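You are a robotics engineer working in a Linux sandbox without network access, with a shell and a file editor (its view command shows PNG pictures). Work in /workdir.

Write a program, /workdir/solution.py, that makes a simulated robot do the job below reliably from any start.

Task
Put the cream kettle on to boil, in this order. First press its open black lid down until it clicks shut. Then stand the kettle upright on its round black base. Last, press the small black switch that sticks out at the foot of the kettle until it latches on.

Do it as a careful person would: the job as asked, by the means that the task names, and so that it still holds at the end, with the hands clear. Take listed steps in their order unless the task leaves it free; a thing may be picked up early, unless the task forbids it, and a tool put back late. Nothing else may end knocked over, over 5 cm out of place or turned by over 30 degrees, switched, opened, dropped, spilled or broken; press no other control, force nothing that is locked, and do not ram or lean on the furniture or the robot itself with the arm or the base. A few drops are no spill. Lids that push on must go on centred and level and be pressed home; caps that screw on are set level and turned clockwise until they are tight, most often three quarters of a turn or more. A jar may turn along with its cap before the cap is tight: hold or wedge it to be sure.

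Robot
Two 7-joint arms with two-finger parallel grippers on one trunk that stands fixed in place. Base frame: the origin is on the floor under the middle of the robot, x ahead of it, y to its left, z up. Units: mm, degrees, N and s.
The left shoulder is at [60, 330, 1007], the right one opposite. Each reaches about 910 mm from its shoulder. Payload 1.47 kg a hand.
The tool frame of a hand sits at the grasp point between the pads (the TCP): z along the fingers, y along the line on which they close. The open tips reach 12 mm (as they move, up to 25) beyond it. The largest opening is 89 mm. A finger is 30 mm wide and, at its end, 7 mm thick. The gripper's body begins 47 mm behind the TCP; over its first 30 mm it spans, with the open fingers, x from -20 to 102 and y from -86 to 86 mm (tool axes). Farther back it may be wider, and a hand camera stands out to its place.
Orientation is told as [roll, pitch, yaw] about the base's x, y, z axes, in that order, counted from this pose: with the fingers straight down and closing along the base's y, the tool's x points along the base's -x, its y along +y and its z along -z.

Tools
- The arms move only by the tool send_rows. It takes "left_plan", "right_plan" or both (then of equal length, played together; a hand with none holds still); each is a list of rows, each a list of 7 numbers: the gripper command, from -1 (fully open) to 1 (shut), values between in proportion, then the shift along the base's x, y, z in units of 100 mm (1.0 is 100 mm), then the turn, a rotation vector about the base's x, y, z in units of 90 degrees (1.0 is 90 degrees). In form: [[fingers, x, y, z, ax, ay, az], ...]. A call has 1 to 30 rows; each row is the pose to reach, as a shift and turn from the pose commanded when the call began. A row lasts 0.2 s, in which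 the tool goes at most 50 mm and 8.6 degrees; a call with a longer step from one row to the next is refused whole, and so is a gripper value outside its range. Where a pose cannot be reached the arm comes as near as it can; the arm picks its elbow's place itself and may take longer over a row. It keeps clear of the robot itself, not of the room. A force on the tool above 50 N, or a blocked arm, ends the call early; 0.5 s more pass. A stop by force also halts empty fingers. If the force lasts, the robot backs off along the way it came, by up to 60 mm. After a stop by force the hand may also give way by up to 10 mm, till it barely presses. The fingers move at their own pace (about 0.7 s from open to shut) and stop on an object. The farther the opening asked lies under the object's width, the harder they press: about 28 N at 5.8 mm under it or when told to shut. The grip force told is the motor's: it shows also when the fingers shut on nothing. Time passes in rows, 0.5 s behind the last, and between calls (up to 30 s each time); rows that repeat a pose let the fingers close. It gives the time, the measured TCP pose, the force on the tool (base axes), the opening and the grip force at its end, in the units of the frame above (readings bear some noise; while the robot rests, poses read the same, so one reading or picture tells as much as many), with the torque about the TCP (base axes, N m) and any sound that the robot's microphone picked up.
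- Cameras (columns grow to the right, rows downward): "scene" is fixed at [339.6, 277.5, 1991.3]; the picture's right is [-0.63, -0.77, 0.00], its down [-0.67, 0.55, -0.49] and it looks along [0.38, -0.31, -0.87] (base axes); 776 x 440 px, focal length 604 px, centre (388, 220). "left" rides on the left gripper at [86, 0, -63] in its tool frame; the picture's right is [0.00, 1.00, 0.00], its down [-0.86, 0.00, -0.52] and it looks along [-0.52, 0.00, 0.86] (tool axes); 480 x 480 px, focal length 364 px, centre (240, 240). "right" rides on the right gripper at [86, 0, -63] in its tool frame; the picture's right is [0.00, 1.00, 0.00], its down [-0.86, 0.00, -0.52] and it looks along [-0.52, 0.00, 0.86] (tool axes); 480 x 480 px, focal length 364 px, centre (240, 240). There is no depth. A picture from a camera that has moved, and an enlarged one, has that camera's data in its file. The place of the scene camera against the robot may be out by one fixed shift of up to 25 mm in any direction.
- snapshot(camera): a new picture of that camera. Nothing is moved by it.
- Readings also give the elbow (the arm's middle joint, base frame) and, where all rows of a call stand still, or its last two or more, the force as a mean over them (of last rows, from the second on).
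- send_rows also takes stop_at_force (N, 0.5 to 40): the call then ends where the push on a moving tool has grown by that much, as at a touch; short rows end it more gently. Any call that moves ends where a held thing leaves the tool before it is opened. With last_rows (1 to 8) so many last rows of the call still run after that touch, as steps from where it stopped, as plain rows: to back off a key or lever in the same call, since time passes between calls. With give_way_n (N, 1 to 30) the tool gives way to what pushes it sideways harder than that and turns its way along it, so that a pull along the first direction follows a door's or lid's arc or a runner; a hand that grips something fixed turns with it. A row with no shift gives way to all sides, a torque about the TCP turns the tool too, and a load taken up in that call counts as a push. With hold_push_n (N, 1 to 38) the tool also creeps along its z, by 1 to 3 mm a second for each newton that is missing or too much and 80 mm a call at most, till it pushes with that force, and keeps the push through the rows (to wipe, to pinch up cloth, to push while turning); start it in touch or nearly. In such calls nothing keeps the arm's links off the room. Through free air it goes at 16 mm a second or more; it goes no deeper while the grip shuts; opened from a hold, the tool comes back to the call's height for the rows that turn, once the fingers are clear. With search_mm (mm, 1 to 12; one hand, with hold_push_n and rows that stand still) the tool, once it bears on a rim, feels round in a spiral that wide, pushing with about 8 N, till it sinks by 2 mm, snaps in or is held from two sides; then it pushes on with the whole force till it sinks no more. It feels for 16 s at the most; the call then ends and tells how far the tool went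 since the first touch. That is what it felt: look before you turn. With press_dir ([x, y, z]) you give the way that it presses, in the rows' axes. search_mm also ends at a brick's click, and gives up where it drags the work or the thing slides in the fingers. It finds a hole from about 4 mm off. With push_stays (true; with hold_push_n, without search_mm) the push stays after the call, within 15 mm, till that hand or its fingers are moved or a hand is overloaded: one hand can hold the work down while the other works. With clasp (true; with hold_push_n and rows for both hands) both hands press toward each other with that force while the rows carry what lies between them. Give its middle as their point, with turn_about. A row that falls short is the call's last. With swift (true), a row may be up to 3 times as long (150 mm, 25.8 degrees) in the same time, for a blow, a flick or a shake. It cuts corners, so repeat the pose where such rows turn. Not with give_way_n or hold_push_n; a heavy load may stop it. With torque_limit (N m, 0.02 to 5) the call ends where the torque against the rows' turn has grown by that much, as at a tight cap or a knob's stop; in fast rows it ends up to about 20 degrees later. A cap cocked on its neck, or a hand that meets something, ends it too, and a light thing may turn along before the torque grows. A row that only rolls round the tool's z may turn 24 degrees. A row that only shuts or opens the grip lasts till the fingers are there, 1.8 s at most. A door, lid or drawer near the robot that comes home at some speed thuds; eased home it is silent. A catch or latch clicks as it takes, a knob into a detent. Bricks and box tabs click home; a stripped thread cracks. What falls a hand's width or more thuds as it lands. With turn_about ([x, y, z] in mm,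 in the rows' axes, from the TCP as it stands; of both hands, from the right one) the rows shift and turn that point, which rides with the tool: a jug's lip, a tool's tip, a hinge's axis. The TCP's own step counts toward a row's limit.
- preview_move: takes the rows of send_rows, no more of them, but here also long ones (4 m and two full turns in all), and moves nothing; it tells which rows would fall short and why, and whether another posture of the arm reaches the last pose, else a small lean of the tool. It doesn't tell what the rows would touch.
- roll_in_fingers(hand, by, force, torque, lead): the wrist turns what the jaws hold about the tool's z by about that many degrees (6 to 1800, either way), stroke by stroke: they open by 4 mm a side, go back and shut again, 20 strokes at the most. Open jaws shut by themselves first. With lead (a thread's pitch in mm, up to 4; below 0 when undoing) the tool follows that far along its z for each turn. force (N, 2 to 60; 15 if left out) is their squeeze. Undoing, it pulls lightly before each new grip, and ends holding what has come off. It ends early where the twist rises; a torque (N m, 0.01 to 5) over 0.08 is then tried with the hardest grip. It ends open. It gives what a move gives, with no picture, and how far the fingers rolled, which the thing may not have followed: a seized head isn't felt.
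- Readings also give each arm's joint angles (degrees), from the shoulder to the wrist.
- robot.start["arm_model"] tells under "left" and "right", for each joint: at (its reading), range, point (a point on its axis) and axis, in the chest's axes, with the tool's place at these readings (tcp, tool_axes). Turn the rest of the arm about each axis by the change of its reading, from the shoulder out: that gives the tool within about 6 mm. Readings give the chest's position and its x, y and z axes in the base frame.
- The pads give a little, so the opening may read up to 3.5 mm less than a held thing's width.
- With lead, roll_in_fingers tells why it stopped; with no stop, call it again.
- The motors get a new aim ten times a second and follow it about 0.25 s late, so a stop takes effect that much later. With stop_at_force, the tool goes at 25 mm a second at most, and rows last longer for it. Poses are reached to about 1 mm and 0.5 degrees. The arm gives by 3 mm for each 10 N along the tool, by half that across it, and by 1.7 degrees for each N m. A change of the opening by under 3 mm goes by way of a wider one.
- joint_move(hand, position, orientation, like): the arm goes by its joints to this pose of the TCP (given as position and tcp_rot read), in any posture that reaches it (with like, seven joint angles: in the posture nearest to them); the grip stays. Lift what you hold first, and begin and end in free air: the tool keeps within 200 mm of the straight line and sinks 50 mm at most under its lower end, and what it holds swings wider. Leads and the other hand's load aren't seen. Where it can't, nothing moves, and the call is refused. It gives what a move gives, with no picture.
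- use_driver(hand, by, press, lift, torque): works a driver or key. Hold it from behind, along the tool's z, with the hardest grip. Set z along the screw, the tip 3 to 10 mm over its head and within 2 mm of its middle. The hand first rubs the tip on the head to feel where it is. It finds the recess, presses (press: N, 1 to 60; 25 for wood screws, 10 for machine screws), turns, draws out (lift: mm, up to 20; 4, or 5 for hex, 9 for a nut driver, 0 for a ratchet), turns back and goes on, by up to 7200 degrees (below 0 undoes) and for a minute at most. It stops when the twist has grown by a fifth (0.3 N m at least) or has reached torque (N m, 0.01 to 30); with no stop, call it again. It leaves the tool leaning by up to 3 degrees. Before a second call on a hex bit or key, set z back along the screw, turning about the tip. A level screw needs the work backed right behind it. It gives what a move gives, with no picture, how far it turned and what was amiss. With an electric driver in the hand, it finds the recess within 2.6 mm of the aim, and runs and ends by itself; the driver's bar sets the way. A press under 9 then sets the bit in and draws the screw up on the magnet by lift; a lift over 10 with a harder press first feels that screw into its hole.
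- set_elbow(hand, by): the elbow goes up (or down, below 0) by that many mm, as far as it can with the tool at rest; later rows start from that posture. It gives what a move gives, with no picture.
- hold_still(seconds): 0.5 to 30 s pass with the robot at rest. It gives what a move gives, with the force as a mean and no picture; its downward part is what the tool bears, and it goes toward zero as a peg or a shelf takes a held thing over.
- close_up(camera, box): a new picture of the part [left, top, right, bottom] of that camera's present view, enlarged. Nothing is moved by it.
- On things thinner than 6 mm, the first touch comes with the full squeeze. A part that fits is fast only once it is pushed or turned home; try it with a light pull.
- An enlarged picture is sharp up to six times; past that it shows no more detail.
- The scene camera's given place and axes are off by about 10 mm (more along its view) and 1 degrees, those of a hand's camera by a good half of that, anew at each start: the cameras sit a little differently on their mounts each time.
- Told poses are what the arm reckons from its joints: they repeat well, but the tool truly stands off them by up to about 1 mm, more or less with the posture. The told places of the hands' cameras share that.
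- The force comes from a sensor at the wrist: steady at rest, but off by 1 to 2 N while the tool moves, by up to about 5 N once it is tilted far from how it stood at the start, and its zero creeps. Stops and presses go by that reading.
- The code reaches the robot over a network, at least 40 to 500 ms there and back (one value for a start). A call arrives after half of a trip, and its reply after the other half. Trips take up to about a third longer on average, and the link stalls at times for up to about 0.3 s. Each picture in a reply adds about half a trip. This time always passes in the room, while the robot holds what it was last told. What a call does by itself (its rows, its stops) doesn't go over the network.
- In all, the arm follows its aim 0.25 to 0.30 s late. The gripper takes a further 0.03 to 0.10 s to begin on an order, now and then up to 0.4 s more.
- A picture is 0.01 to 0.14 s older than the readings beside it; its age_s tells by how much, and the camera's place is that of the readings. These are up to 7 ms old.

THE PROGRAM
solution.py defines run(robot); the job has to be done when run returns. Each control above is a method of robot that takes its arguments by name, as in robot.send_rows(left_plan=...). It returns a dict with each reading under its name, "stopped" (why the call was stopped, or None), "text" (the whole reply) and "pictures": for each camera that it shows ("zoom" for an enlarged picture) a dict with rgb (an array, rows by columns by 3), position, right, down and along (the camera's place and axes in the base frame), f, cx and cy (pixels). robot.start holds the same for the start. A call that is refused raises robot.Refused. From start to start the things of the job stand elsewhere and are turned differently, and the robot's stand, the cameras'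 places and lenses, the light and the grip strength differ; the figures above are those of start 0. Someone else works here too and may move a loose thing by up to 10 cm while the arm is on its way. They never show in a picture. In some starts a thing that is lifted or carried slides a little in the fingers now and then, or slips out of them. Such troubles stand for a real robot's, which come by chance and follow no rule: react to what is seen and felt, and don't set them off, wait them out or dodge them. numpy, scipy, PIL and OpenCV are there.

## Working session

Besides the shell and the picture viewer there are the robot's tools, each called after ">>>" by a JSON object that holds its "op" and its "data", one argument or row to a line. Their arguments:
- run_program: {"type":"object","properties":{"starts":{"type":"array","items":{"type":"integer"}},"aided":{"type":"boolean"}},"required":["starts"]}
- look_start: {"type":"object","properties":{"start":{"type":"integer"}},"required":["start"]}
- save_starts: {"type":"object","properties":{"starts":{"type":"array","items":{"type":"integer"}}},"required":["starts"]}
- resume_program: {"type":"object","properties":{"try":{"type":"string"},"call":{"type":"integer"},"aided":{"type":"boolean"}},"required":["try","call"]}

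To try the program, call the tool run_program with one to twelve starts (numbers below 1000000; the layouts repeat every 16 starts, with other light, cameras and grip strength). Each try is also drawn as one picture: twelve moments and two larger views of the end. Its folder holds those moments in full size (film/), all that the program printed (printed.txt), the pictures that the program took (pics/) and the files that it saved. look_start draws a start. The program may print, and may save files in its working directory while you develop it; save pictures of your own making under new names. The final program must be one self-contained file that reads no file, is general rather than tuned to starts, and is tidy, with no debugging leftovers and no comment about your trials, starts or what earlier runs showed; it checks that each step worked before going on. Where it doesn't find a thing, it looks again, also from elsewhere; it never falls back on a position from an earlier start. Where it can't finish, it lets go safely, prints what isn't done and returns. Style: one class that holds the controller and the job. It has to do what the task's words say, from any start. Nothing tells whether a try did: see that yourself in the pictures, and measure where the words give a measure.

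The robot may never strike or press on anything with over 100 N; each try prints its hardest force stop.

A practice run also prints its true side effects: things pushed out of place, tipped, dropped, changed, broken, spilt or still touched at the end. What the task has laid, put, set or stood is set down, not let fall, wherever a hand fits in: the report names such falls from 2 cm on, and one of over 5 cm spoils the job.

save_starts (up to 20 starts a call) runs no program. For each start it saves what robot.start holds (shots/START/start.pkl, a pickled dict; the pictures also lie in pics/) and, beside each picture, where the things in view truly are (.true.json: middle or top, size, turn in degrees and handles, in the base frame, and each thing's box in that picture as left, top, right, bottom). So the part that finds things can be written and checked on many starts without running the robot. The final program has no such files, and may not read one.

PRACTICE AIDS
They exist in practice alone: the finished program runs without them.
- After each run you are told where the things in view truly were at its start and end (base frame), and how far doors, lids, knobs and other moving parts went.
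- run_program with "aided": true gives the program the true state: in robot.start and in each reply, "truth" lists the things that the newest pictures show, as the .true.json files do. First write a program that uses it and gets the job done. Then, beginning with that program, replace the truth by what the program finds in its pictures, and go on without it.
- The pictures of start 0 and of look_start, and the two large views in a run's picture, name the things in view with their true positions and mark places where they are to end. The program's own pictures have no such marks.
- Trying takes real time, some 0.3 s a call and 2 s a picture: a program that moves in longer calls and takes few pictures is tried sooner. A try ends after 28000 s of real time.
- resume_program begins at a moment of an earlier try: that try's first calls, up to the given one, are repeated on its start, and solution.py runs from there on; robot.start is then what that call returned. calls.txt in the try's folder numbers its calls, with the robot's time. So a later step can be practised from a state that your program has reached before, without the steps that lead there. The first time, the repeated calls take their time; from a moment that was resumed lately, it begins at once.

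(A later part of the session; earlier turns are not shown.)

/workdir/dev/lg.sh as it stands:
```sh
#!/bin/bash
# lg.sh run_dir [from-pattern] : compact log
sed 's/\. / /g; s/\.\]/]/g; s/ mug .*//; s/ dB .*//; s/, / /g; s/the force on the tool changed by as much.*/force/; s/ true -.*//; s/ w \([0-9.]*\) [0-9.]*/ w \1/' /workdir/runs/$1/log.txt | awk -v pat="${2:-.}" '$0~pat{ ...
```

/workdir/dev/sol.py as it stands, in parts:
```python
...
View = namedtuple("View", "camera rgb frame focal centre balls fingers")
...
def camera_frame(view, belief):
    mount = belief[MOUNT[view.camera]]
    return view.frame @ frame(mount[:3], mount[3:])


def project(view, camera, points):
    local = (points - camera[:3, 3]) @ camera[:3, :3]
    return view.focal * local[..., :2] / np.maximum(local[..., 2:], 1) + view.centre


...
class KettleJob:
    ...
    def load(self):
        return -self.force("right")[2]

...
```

>>> {"op": "run_program", "data": {
  "starts": [200002,201607,203213,204800,206401,208003,209609,211205,212808,214412]
}}

```text
start 200002: the program ran to its end; ended at 181 s after 96 calls; force stops 0; side effects: none; picture: runs/045_start200002/film.png
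truly, at the start (base frame, mm): kettle lid middle [687.0, -29.0, 1166.0], turned to 81.8 degrees (shut 0.0, open 82.0); kettle middle [702.0, -13.0, 1008.0], turned -135.0 degrees; kettle base top [967.0, -152.0, 927.0], turned -176.0 degrees; kettle switch middle [616.0, 38.0, 932.0], turned to 0.0 degrees (shut 0.0, open 14.0)
truly, at the end (base frame, mm): kettle lid middle [967.0, -158.0, 1125.0], turned to -0.0 degrees (shut 0.0, open 82.0); kettle middle [948.0, -178.0, 1024.0], turned -131.0 degrees; kettle switch middle [861.0, -133.0, 939.0], turned to 14.0 degrees (shut 0.0, open 14.0); kettle base middle [967.0, -152.0, 921.0], turned -176.0 degrees; mug middle [600.0, -270.0, 957.0], turned 70.0 degrees; kettle base cord middle [1069.0, -51.0, 939.0]; kettle plug middle [1088.0, 60.0, 1060.0], turned -90.0 degrees
truly, parts that move: kettle lid turns from 0 (shut) to 82 (open) degrees: 81.8 at the start, -0 to 81.8 on the way, -0 at the end; kettle switch turns from 0 (shut) to 14 (open) degrees: 0 at the start, 0 to 14 on the way, 14 at the end
Done: the lid is shut, the kettle is on its base and switched on.

start 201607: the program ran to its end; ended at 315 s after 145 calls; force stops 0; side effects: none; picture: runs/045_start201607/film.png
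truly, at the start (base frame, mm): kettle lid middle [747.0, 88.0, 1166.0], turned to 81.8 degrees (shut 0.0, open 82.0); kettle middle [765.0, 101.0, 1008.0], turned -144.0 degrees; kettle base top [978.0, -132.0, 927.0], turned 84.0 degrees; kettle switch middle [688.0, 165.0, 932.0], turned to 0.0 degrees (shut 0.0, open 14.0)
truly, at the end (base frame, mm): kettle lid middle [971.0, -142.0, 1128.0], turned to -0.0 degrees (shut 0.0, open 82.0); kettle middle [948.0, -158.0, 1027.0], turned -135.0 degrees; kettle switch middle [861.0, -104.0, 947.0], turned to 14.0 degrees (shut 0.0, open 14.0); kettle base cord middle [974.0, -57.0, 952.0]; kettle base middle [966.0, -128.0, 921.0], turned 80.0 degrees; mug middle [600.0, -270.0, 957.0], turned 70.0 degrees; kettle plug middle [1088.0, 60.0, 1060.0], turned -90.0 degrees
truly, parts that move: kettle lid turns from 0 (shut) to 82 (open) degrees: 81.8 at the start, -0 to 81.8 on the way, -0 at the end; kettle switch turns from 0 (shut) to 14 (open) degrees: 0 at the start, 0 to 14 on the way, 14 at the end; tap spout turns from 0 (shut) to 60 (open) degrees: 0 at the start, 0 to 0 on the way, 0 at the end
Done: the lid is shut, the kettle is on its base and switched on.
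Mind: it leans by 3 degrees; the cord may be under it.

start 203213: the program ran to its end; ended at 299 s after 140 calls; force stops 0; side effects: mug was pushed out of place; picture: runs/045_start203213/film.png
truly, at the start (base frame, mm): kettle lid middle [618.0, 100.0, 1166.0], turned to 81.8 degrees (shut 0.0, open 82.0); kettle middle [622.0, 121.0, 1008.0], turned -102.0 degrees; kettle base top [978.0, -49.0, 927.0], turned 89.0 degrees; kettle switch middle [522.0, 118.0, 932.0], turned to 0.0 degrees (shut 0.0, open 14.0)
truly, at the end (base frame, mm): kettle lid middle [737.0, -30.0, 1109.0], turned to -0.0 degrees (shut 0.0, open 82.0); kettle middle [726.0, -56.0, 1008.0], turned -111.0 degrees; kettle base top [952.0, -22.0, 927.0], turned 74.0 degrees; kettle switch middle [627.0, -43.0, 932.0], turned to 0.0 degrees (shut 0.0, open 14.0); mug middle [573.0, -215.0, 957.0], turned 110.0 degrees; top sink unit drawer middle [725.0, -29.0, 778.0], slid to 0.0 (shut 0.0, open 475.0); kettle base middle [952.0, -22.0, 921.0], turned 74.0 degrees; kettle base cord middle [960.0, 26.0, 949.0]; second sink unit drawer middle [725.0, -29.0, 635.0], slid to 0.0 (shut 0.0, open 475.0)
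truly, parts that move: kettle lid turns from 0 (shut) to 82 (open) degrees: 81.8 at the start, -0 to 81.8 on the way, -0 at the end; kettle switch turns from 0 (shut) to 14 (open) degrees: 0 at the start, 0 to 0 on the way, 0 at the end; top sink unit drawer slides from 0 (shut) to 475 (open) mm: 0 at the start, 0 to 0 on the way, 0 at the end; second sink unit drawer slides from 0 (shut) to 475 (open) mm: 0 at the start, 0 to 0 on the way, 0 at the end
Setback: the right arm cannot follow its path safely
Setback: no hand can get at the handle
Setback: no hand can get at the handle
Setback: no hand can get at the handle
Setback: no hand can get at the handle
Not done: standing the kettle on its base, switching it on

start 204800: the program ran to its end; ended at 178 s after 96 calls; force stops 0; side effects: none; picture: runs/045_start204800/film.png
truly, at the start (base frame, mm): kettle lid middle [735.0, 122.0, 1166.0], turned to 81.8 degrees (shut 0.0, open 82.0); kettle middle [722.0, 139.0, 1008.0], turned -54.0 degrees; kettle base top [895.0, -200.0, 927.0], turned -124.0 degrees; kettle switch middle [658.0, 63.0, 932.0], turned to 0.0 degrees (shut 0.0, open 14.0)
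truly, at the end (base frame, mm): kettle lid middle [900.0, -203.0, 1125.0], turned to -0.0 degrees (shut 0.0, open 82.0); kettle middle [898.0, -231.0, 1024.0], turned -92.0 degrees; kettle switch middle [802.0, -251.0, 939.0], turned to 14.0 degrees (shut 0.0, open 14.0); mug middle [600.0, -270.0, 957.0], turned 70.0 degrees; kettle base middle [895.0, -200.0, 921.0], turned -124.0 degrees; top sink unit drawer middle [725.0, -79.0, 778.0], slid to 0.0 (shut 0.0, open 475.0); kettle plug middle [1088.0, 60.0, 1060.0], turned -90.0 degrees; kettle base cord middle [1053.0, -44.0, 935.0]
truly, parts that move: kettle lid turns from 0 (shut) to 82 (open) degrees: 81.8 at the start, -0 to 81.8 on the way, -0 at the end; kettle switch turns from 0 (shut) to 14 (open) degrees: 0 at the start, 0 to 14 on the way, 14 at the end; tap spout turns from 0 (shut) to 60 (open) degrees: 0 at the start, 0 to 0 on the way, 0 at the end; top sink unit drawer slides from 0 (shut) to 475 (open) mm: 0 at the start, 0 to 0 on the way, 0 at the end; second sink unit drawer slides from 0 (shut) to 475 (open) mm: 0 at the start, 0 to 0 on the way, 0 at the end
Done: the lid is shut, the kettle is on its base and switched on.

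start 206401: the program ran to its end; ended at 219 s after 109 calls; force stops 0; side effects: none; picture: runs/045_start206401/film.png
truly, at the start (base frame, mm): kettle lid middle [641.0, 192.0, 1166.0], turned to 81.8 degrees (shut 0.0, open 82.0); kettle middle [655.0, 209.0, 1008.0], turned -130.0 degrees; kettle base top [906.0, -296.0, 927.0], turned -90.0 degrees; kettle switch middle [565.0, 252.0, 932.0], turned to 0.0 degrees (shut 0.0, open 14.0)
truly, at the end (base frame, mm): kettle lid middle [908.0, -299.0, 1125.0], turned to -0.0 degrees (shut 0.0, open 82.0); kettle middle [897.0, -325.0, 1024.0], turned -111.0 degrees; kettle switch middle [800.0, -313.0, 939.0], turned to 14.0 degrees (shut 0.0, open 14.0); mug middle [600.0, -270.0, 957.0], turned 70.0 degrees; kettle base middle [906.0, -296.0, 921.0], turned -90.0 degrees; kettle plug middle [1088.0, 60.0, 1060.0], turned -90.0 degrees; kettle base cord middle [1037.0, -70.0, 944.0]
truly, parts that move: kettle lid turns from 0 (shut) to 82 (open) degrees: 81.8 at the start, -0 to 81.8 on the way, -0 at the end; kettle switch turns from 0 (shut) to 14 (open) degrees: 0 at the start, 0 to 14 on the way, 14 at the end; tap spout turns from 0 (shut) to 60 (open) degrees: 0 at the start, 0 to 0 on the way, 0 at the end; top sink unit drawer slides from 0 (shut) to 475 (open) mm: 0 at the start, 0 to 0 on the way, 0 at the end; second sink unit drawer slides from 0 (shut) to 475 (open) mm: 0 at the start, 0 to 0 on the way, 0 at the end
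Done: the lid is shut, the kettle is on its base and switched on.

start 208003: the program ran to its end; ended at 280 s after 124 calls; force stops 0; side effects: none; picture: runs/045_start208003/film.png
truly, at the start (base frame, mm): kettle lid middle [686.0, 104.0, 1166.0], turned to 81.8 degrees (shut 0.0, open 82.0); kettle middle [708.0, 102.0, 1008.0], turned 174.0 degrees; kettle base top [886.0, -273.0, 927.0], turned -41.0 degrees; kettle switch middle [694.0, 201.0, 932.0], turned to 0.0 degrees (shut 0.0, open 14.0)
truly, at the end (base frame, mm): kettle lid middle [890.0, -277.0, 1125.0], turned to -0.0 degrees (shut 0.0, open 82.0); kettle middle [889.0, -305.0, 1024.0], turned -91.0 degrees; kettle switch middle [793.0, -326.0, 939.0], turned to 14.0 degrees (shut 0.0, open 14.0); mug middle [650.0, -270.0, 957.0], turned 70.0 degrees; kettle base middle [886.0, -273.0, 921.0], turned -41.0 degrees; kettle base cord middle [1004.0, -51.0, 961.0]
truly, parts that move: kettle lid turns from 0 (shut) to 82 (open) degrees: 81.8 at the start, -0 to 81.8 on the way, -0 at the end; kettle switch turns from 0 (shut) to 14 (open) degrees: 0 at the start, 0 to 14 on the way, 14 at the end; top sink unit drawer slides from 0 (shut) to 475 (open) mm: 0 at the start, 0 to 0 on the way, 0 at the end; second sink unit drawer slides from 0 (shut) to 475 (open) mm: 0 at the start, 0 to 0 on the way, 0 at the end
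Done: the lid is shut, the kettle is on its base and switched on.

start 209609: the program ran to its end; ended at 184 s after 99 calls; force stops 0; side effects: none; picture: runs/045_start209609/film.png
truly, at the start (base frame, mm): kettle lid middle [739.0, 103.0, 1166.0], turned to 81.8 degrees (shut 0.0, open 82.0); kettle middle [749.0, 122.0, 1008.0], turned -121.0 degrees; kettle base top [851.0, -160.0, 927.0], turned -4.0 degrees; kettle switch middle [654.0, 150.0, 932.0], turned to 0.0 degrees (shut 0.0, open 14.0)
truly, at the end (base frame, mm): kettle lid middle [853.0, -166.0, 1125.0], turned to -0.0 degrees (shut 0.0, open 82.0); kettle middle [843.0, -192.0, 1024.0], turned -111.0 degrees; kettle switch middle [745.0, -181.0, 939.0], turned to 14.0 degrees (shut 0.0, open 14.0); mug middle [600.0, -270.0, 957.0], turned 70.0 degrees; kettle base middle [851.0, -160.0, 921.0], turned -5.0 degrees; kettle base cord middle [929.0, 0.0, 960.0]
truly, parts that move: kettle lid turns from 0 (shut) to 82 (open) degrees: 81.8 at the start, -0 to 81.8 on the way, -0 at the end; kettle switch turns from 0 (shut) to 14 (open) degrees: 0 at the start, 0 to 14 on the way, 14 at the end; tap spout turns from 0 (shut) to 60 (open) degrees: 0 at the start, 0 to 0 on the way, 0 at the end
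Done: the lid is shut, the kettle is on its base and switched on.

start 211205: the program ran to its end; ended at 282 s after 120 calls; force stops 0; side effects: none; picture: runs/045_start211205/film.png
truly, at the start (base frame, mm): kettle lid middle [608.0, -39.0, 1166.0], turned to 81.8 degrees (shut 0.0, open 82.0); kettle middle [630.0, -41.0, 1008.0], turned 172.0 degrees; kettle base top [967.0, -152.0, 927.0], turned -54.0 degrees; kettle switch middle [619.0, 58.0, 932.0], turned to 0.0 degrees (shut 0.0, open 14.0)
truly, at the end (base frame, mm): kettle lid middle [964.0, -157.0, 1125.0], turned to -0.0 degrees (shut 0.0, open 82.0); kettle middle [944.0, -177.0, 1024.0], turned -135.0 degrees; kettle switch middle [860.0, -126.0, 939.0], turned to 14.0 degrees (shut 0.0, open 14.0); kettle base middle [967.0, -152.0, 921.0], turned -54.0 degrees; mug middle [600.0, -270.0, 957.0], turned 70.0 degrees; kettle base cord middle [1027.0, 55.0, 935.0]; kettle plug middle [1088.0, 60.0, 1060.0], turned -90.0 degrees
truly, parts that move: kettle lid turns from 0 (shut) to 82 (open) degrees: 81.8 at the start, -0 to 81.8 on the way, -0 at the end; kettle switch turns from 0 (shut) to 14 (open) degrees: 0 at the start, 0 to 14 on the way, 14 at the end; second sink unit drawer slides from 0 (shut) to 475 (open) mm: 0 at the start, 0 to 0 on the way, 0 at the end
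Done: the lid is shut, the kettle is on its base and switched on.

start 212808: the program ran to its end; ended at 200 s after 99 calls; force stops 0; side effects: none; picture: runs/045_start212808/film.png
truly, at the start (base frame, mm): kettle lid middle [661.0, 74.0, 1166.0], turned to 81.8 degrees (shut 0.0, open 82.0); kettle middle [649.0, 92.0, 1008.0], turned -59.0 degrees; kettle base top [908.0, -225.0, 927.0], turned -55.0 degrees; kettle switch middle [579.0, 22.0, 932.0], turned to 0.0 degrees (shut 0.0, open 14.0)
truly, at the end (base frame, mm): kettle lid middle [912.0, -231.0, 1125.0], turned to -0.0 degrees (shut 0.0, open 82.0); kettle middle [902.0, -257.0, 1024.0], turned -108.0 degrees; kettle switch middle [804.0, -249.0, 939.0], turned to 14.0 degrees (shut 0.0, open 14.0); mug middle [650.0, -270.0, 957.0], turned 70.0 degrees; kettle base middle [908.0, -225.0, 921.0], turned -55.0 degrees; top sink unit drawer middle [775.0, -79.0, 778.0], slid to 0.0 (shut 0.0, open 475.0); kettle base cord middle [1031.0, -4.0, 938.0]
truly, parts that move: kettle lid turns from 0 (shut) to 82 (open) degrees: 81.8 at the start, -0 to 81.8 on the way, -0 at the end; kettle switch turns from 0 (shut) to 14 (open) degrees: 0 at the start, 0 to 14 on the way, 14 at the end; top sink unit drawer slides from 0 (shut) to 475 (open) mm: 0 at the start, 0 to 0 on the way, 0 at the end; second sink unit drawer slides from 0 (shut) to 475 (open) mm: 0 at the start, 0 to 0 on the way, 0 at the end
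Done: the lid is shut, the kettle is on its base and switched on.

start 214412: the program ran to its end; ended at 197 s after 94 calls; force stops 0; side effects: none; picture: runs/045_start214412/film.png
truly, at the start (base frame, mm): kettle lid middle [656.0, 15.0, 1166.0], turned to 81.8 degrees (shut 0.0, open 82.0); kettle middle [648.0, 35.0, 1008.0], turned -68.0 degrees; kettle base top [967.0, -202.0, 927.0], turned -165.0 degrees; kettle switch middle [567.0, -23.0, 932.0], turned to 0.0 degrees (shut 0.0, open 14.0)
truly, at the end (base frame, mm): kettle lid middle [966.0, -210.0, 1125.0], turned to -0.0 degrees (shut 0.0, open 82.0); kettle middle [951.0, -234.0, 1024.0], turned -122.0 degrees; kettle switch middle [857.0, -203.0, 938.0], turned to 14.0 degrees (shut 0.0, open 14.0); kettle base middle [967.0, -202.0, 921.0], turned -165.0 degrees; mug middle [600.0, -320.0, 957.0], turned 70.0 degrees; kettle base cord middle [1083.0, -121.0, 944.0]; kettle plug middle [1088.0, 10.0, 1060.0], turned -90.0 degrees
truly, parts that move: kettle lid turns from 0 (shut) to 82 (open) degrees: 81.8 at the start, -0 to 81.8 on the way, -0 at the end; kettle switch turns from 0 (shut) to 14 (open) degrees: 0 at the start, 0 to 14 on the way, 14 at the end
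Done: the lid is shut, the kettle is on its base and switched on.
```

```bash
cd /workdir/dev && sed 's/\. / /g; s/\.\]/]/g; s/, / /g; s/the force on the tool changed by as much.*/force/' ../runs/045_start203213/log.txt | cut -c1-230 | awk '/PLAN pull/{p=1} p' | head -70
```

```text
PLAN pull_base right [189 -6 28] [38 66 -42 47 -0 19 44] [45 65 -46 63 -1 9 48] gap 19 agil 50 tq -0.0
25 trim_elbow r t 85.7 [890 -60 1000] F [-0.7 -0.8 0.8] w 0.0 18.6 gap 60 agil 51 tq -0.0 3.3730061879364257
26 trim_elbow r t 86.9 [890 -60 1000] F [-0.7 -0.8 0.8] w 0.0 18.2 gap 60 agil 51 tq -0.0 3.3730061879393816
27 trim_elbow r t 88.2 [890 -60 1000] F [-0.8 -0.8 0.9] w 0.0 18.9 gap 60 agil 51 tq -0.0 3.3730061879393816
LOOK 3 K [627.7 152.5 909.9 -0 0 -101.7] [-0.2 1.4] off 404.1 ag 0.95 0.91 0.85 0.93 0.91 fits 1 mug [597 -237 70]
31 pull_base r t 93.0 [889 -59 970] F [-0.4 -0.9 1.0] w 0.0 18.7
32 pull_base r t 96.3 [890 -59 950] F [-0.1 -0.7 1.6] w 0.0 18.5 ['stopped in row 12 (right hand): force
33 pull_base r t 100.4 [869 -66 962] F [-0.3 -0.6 0.8] w 0.0 18.0
34 withdraw r t 104.5 [843 -63 1037] F [-0.6 -0.5 1.1] w 0.0 18.4
LOOK 4 K [627.8 152.3 909.9 -0 0 -101.6] [-0.3 1.6] off 384.0 ag 0.95 0.91 0.86 0.93 0.92 fits 1 mug [597 -237 70]
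PLAN pull_base right [203 -5 32] [34 60 -29 51 -13 22 46] [39 61 -34 60 -15 15 53] gap 34 agil 55 tq 0.0
39 trim_elbow r t 116.4 [881 -64 1001] F [-0.5 -0.7 1.1] w 0.0 17.9 gap 64 agil 58 tq 0.7 3.1834151884065705
40 trim_elbow r t 117.7 [881 -64 1001] F [-0.6 -0.7 1.1] w 0.0 18.6 gap 64 agil 58 tq 0.7 3.197477656832234
41 trim_elbow r t 118.9 [881 -64 1001] F [-0.5 -0.6 1.1] w 0.0 18.8 gap 64 agil 58 tq 0.7 3.197477656832234
LOOK 5 K [627.8 152.4 909.9 -0 0 -101.6] [-0.3 1.5] off 383.8 ag 0.95 0.91 0.86 0.93 0.92 fits 1 mug [597 -237 70]
45 pull_base r t 124.0 [881 -64 971] F [-0.6 -0.7 1.0] w 0.0 18.3
46 pull_base r t 126.9 [881 -63 957] F [0.0 -0.4 2.7] w 0.0 18.3 ['stopped in row 10 (right hand): force
47 pull_base r t 131.0 [863 -48 969] F [-0.5 -0.8 1.3] w 0.0 18.5
48 withdraw r t 135.3 [837 -46 1045] F [-0.6 -0.8 1.0] w 0.0 17.8
LOOK 6 K [627.9 152.2 909.9 -0 0 -101.6] [-0.3 1.6] off 369.8 ag 0.95 0.91 0.86 0.93 0.93 fits 1 mug [597 -237 70]
PLAN pull_base right [204 -4 32] [41 59 -38 58 -2 18 40] [44 61 -40 64 -2 12 44] gap 28 agil 69 tq 2.0
53 trim_elbow r t 147.3 [868 -61 1000] F [-0.8 -0.6 1.2] w 0.0 18.5 gap 64 agil 69 tq 2.0 3.4359285787877525
54 trim_elbow r t 148.6 [868 -61 1000] F [-0.8 -0.8 1.3] w 0.0 18.1 gap 64 agil 69 tq 2.0 3.456745959528007
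55 trim_elbow r t 149.8 [868 -61 1000] F [-0.7 -0.7 1.1] w 0.0 18.5 gap 64 agil 69 tq 2.0 3.456745959528007
LOOK 7 K [627.7 152.3 909.9 0 0 -101.6] [-0.4 1.7] off 369.6 ag 0.95 0.91 0.85 0.93 0.93 fits 1 mug [597 -237 70]
59 pull_base r t 154.8 [868 -60 971] F [-0.5 -0.5 1.3] w 0.0 18.3
60 pull_base r t 158.2 [868 -59 951] F [-0.5 -1.0 2.0] w 0.0 18.3 ['stopped in row 12 (right hand): force
61 pull_base r t 161.5 [858 -55 963] F [-0.7 -0.7 1.0] w 0.0 19.0
62 withdraw r t 165.6 [833 -53 1040] F [-0.8 -0.8 1.0] w 0.0 18.4
LOOK 8 K [627.8 152.2 909.9 -0 0 -101.6] [-0.4 1.8] off 364.3 ag 0.95 0.91 0.86 0.93 0.93 fits 1 mug [597 -237 70]
PLAN bring_to_base right [-75 23 -23] [134 51 -96 134 12 1 87] [48 70 -66 56 10 27 97] gap 62 agil 51 tq 2.3
71 set_width r t 184.9 [513 25 1058] F [-1.4 -0.4 1.2] w 88.8 0.0
72 trim_elbow r t 186.6 [513 25 1058] F [-1.1 -0.5 1.3] w 88.8 0.0 gap 178 agil 113 tq 6.8 -18.554898811426256
LOOK 9 K [627.9 151.8 909.9 0 0.1 -101.8] [-0.2 1.2] off 364.6 ag 0.95 0.92 0.86 0.95 0.95 fits 1 mug [597 -237 70]
76 pick_up r t 193.2 [563 28 1035] F [-1.3 -0.4 1.1] w 88.8 0.0
LOOK 10 K [628 152 910 -0 0 -101.7] [-0.2 1.3] off 364.5 ag 0.94 0.88 0.86 0.93 0.95 fits 1 mug [597 -237 70]
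80 set_width r t 197.3 [563 28 1035] F [-1.4 -0.5 1.1] w 80.1 0.1
81 pick_up r t 200.6 [613 31 1014] F [-1.2 -0.7 1.0] w 80.1 0.1
LOOK 11 K [628.3 151.8 909.9 -0 0.1 -101.8] [-0.3 1.2] off 364.4 ag 0.84 0.50 0.86 0.93 0.96 fits 1 mug [597 -237 70]
85 pick_up r t 204.4 [615 31 1015] F [-1.2 -0.4 1.0] w 80.1 0.1
86 set_width r t 206.1 [615 31 1015] F [-1.3 -0.6 0.9] w 68.1 0.1
87 pick_up r t 207.6 [614 31 1026] F [-1.0 -0.3 0.9] w 68.1 0.1
88 set_width r t 209.4 [615 31 1026] F [-0.6 0.1 1.8] w 57.6 7.3 gap 101 agil 106 tq 6.1
89 pick_up r t 213.1 [614 31 1063] F [-1.3 -0.5 -12.9] w 57.6 6.5 gap 135 agil 110 tq 6.8
LOOK 12 K [620.7 153.6 947.2 0.5 1 -99.4] [-0.8 1.5] off 371.6 ag 0.87 0.55 0.85 0.93 0.96 fits 1 mug [597 -237 70]
93 glide r t 218.4 [614 30 1063] F [-1.2 -0.5 -12.9] w 57.6 6.3 gap 135 agil 110 tq 6.8
94 glide r t 224.4 [706 -146 1062] F [-0.8 -0.6 -13.0] w 57.9 9.8 gap 106 agil 99 tq 10.0
LOOK 13 K [733.5 -26.3 946.8 0.7 0.7 -109.2] [-0.2 1.5] off 211.9 ag 0.89 0.65 0.77 0.93 0.94 fits 1 mug [597 -237 70]
98 glide r t 228.8 [706 -147 1091] F [-0.6 -0.4 -12.9] w 57.9 10.4 gap 126 agil 103 tq 9.2
99 glide r t 234.2 [898 -140 1091] F [-0.5 -1.1 -13.2] w 56.7 8.2 gap 95 agil 46 tq 1.0
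LOOK 14 K [939.3 -23.3 975.3 2.4 2.8 -119.4] [-0.3 1.2] off 7.2 ag 0.87 0.84 0.68 0.72 0.92 fits 1 mug [597 -237 70]
103 trim_elbow r t 238.8 [897 -140 1091] F [-0.5 -0.9 -13.2] w 56.7 8.5 gap 95 agil 46 tq 1.0 -16.52514084746599
104 trim_elbow r t 240.5 [897 -140 1091] F [-0.4 -0.8 -13.3] w 56.7 8.0 gap 95 agil 46 tq 1.0 -16.52514084746599
105 trim_elbow r t 242.2 [897 -140 1091] F [-0.3 -0.9 -13.3] w 56.7 8.2 gap 95 agil 46 tq 1.0 -16.52514084746599
106 glide r t 243.9 [898 -140 1057] F [-0.5 -0.8 -12.3] w 57.3 8.1 gap 55 agil 61 tq 2.1
LOOK 15 K [943.3 -26.5 938.8 0.2 0.4 -118.8] [-0.2 1.8] off 7.8 ag 0.84 0.85 0.77 0.60 0.89 fits 1 mug [597 -237 70]
110 glide r t 248.0 [905 -137 1056] F [-0.9 -0.8 -12.6] w 57.3 8.2 gap 57 agil 50 tq 0.7
LOOK 16 K [949.6 -24 937.2 -0 0.5 -118.2] [-0.1 1.5] off 4.1 ag 0.84 0.85 0.76 0.61 0.87 fits 1 mug [597 -237 70]
Setback: the right arm cannot follow its path safely
114 glide r t 253.2 [905 -138 1096] F [-0.7 -0.6 -13.2] w 57.3 8.5 gap 88 agil 37 tq -0.0
115 glide r t 258.7 [708 -145 1094] F [-0.7 -0.8 -12.8] w 57.3 8.6 gap 124 agil 108 tq 9.2
116 put_down r t 265.4 [707 -145 1033] F [-1.1 0.7 -9.2] w 56.7 8.0 gap 81 agil 97 tq 8.6 ['stopped in row 29 (right hand): force
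117 put_down r t 266.4 [707 -144 1032] F [-1.9 0.0 -4.7] w 56.7 7.7 gap 79 agil 96 tq 8.5
118 put_down r t 268.5 [708 -145 1028] F [0.3 -1.4 1.6] w 58.5 8.3 gap 80 agil 97 tq 8.6 ['stopped in row 1 (right hand): the held thing left the tool; the commanded ']
119 set_width r t 270.6 [706 -144 1028] F [-1.3 1.2 -2.2] w 68.4 0.1
LOOK 17 K [738.5 -26.4 910 -0 0 -111.4] [-0.7 1.5] off 215.9 ag 0.88 0.67 0.80 0.91 0.96 fits 1 mug [597 -237 70]
123 put_down r t 275.9 [703 -143 1013] F [-0.2 0.0 1.7] w 68.4 0.0
124 set_width r t 277.6 [703 -144 1013] F [-0.5 -0.8 1.2] w 80.4 0.1
125 withdraw r t 282.3 [619 -132 1043] F [-0.9 -0.8 0.7] w 80.4 0.0
LOOK 18 K [738.3 -26.2 910 0 0 -111.4] [-0.5 0.9] off 216.0 ag 0.94 0.92 0.80 0.93 0.87 fits 1 mug [597 -237 70]
```

View /workdir/runs/045_start203213/film.png

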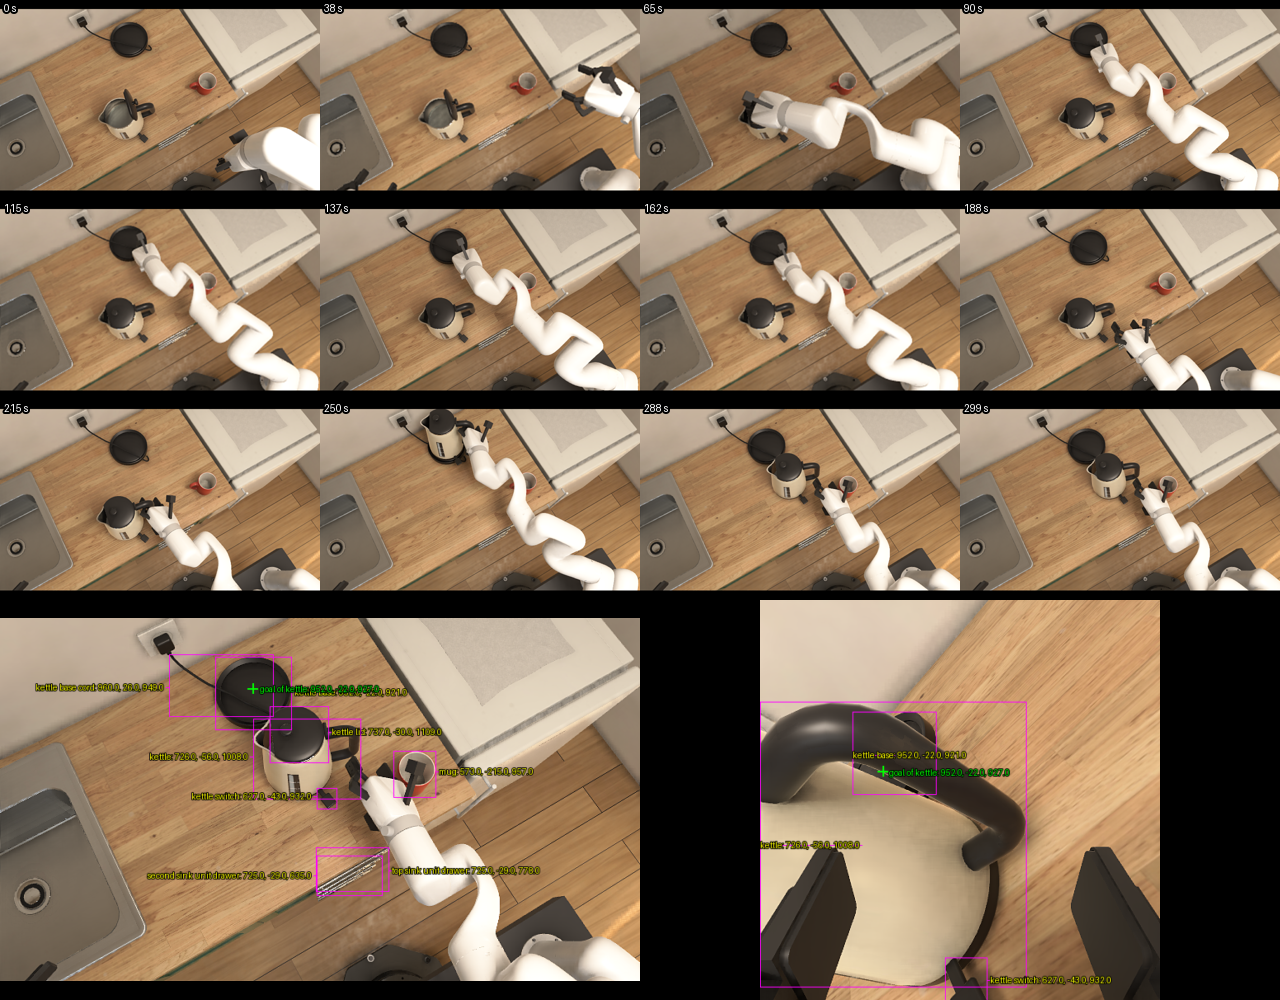

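```bash
cd /workdir/dev && cat > t.py <<'E'
import pickle,cv2,numpy as np
from sol import *
ims=[]
for n in (12,13,16,17,18):
    views,before,b,_=pickle.load(open(f'../runs/045_start203213/look_{n:02d}.pkl','rb'))
    row=[]
    for v in map(lambda v:View(*v),views):
        if v.camera=='right': continue
        u,w=project(v,camera_frame(v,b),np.array([597.,-237,960])).astype(int)
        im=cv2.copyMakeBorder(v.rgb,300,300,300,300,0)[max(w+240,0):w+360,max(u+240,0):u+360]
        im=cv2.resize(im,(240,240)) if im.size else np.zeros((240,240,3),np.uint8)
        cv2.putText(im,f'{n} {v.camera}',(3,15),0,.5,(0,255,0),1); row.append(im)
    ims.append(np.vstack(row))
cv2.imwrite('mug13.png',np.hstack(ims)[...,::-1])
E
python t.py; ./lg.sh 045_start203213 "LOOK 18" | head -12
```

```text
LOOK 18 K [738.3 -26.2 910 0 0 -111.4] [-0.5 0.9] off 216.0 ag 0.94 0.92 0.80 0.93 0.87 fits 1
PLAN none
PLAN none
PLAN none
Setback: no hand can get at the handle
LOOK 19 K [738.2 -26.3 910 0 0 -111.4] [-0.5 0.9] off 216.0 ag 0.94 0.92 0.80 0.93 0.88 fits 1
PLAN none
PLAN none
PLAN none
Setback: no hand can get at the handle
LOOK 20 K [738.2 -26.4 910 0 0 -111.4] [-0.5 1] off 216.0 ag 0.94 0.92 0.80 0.93 0.87 fits 1
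PLAN none
```

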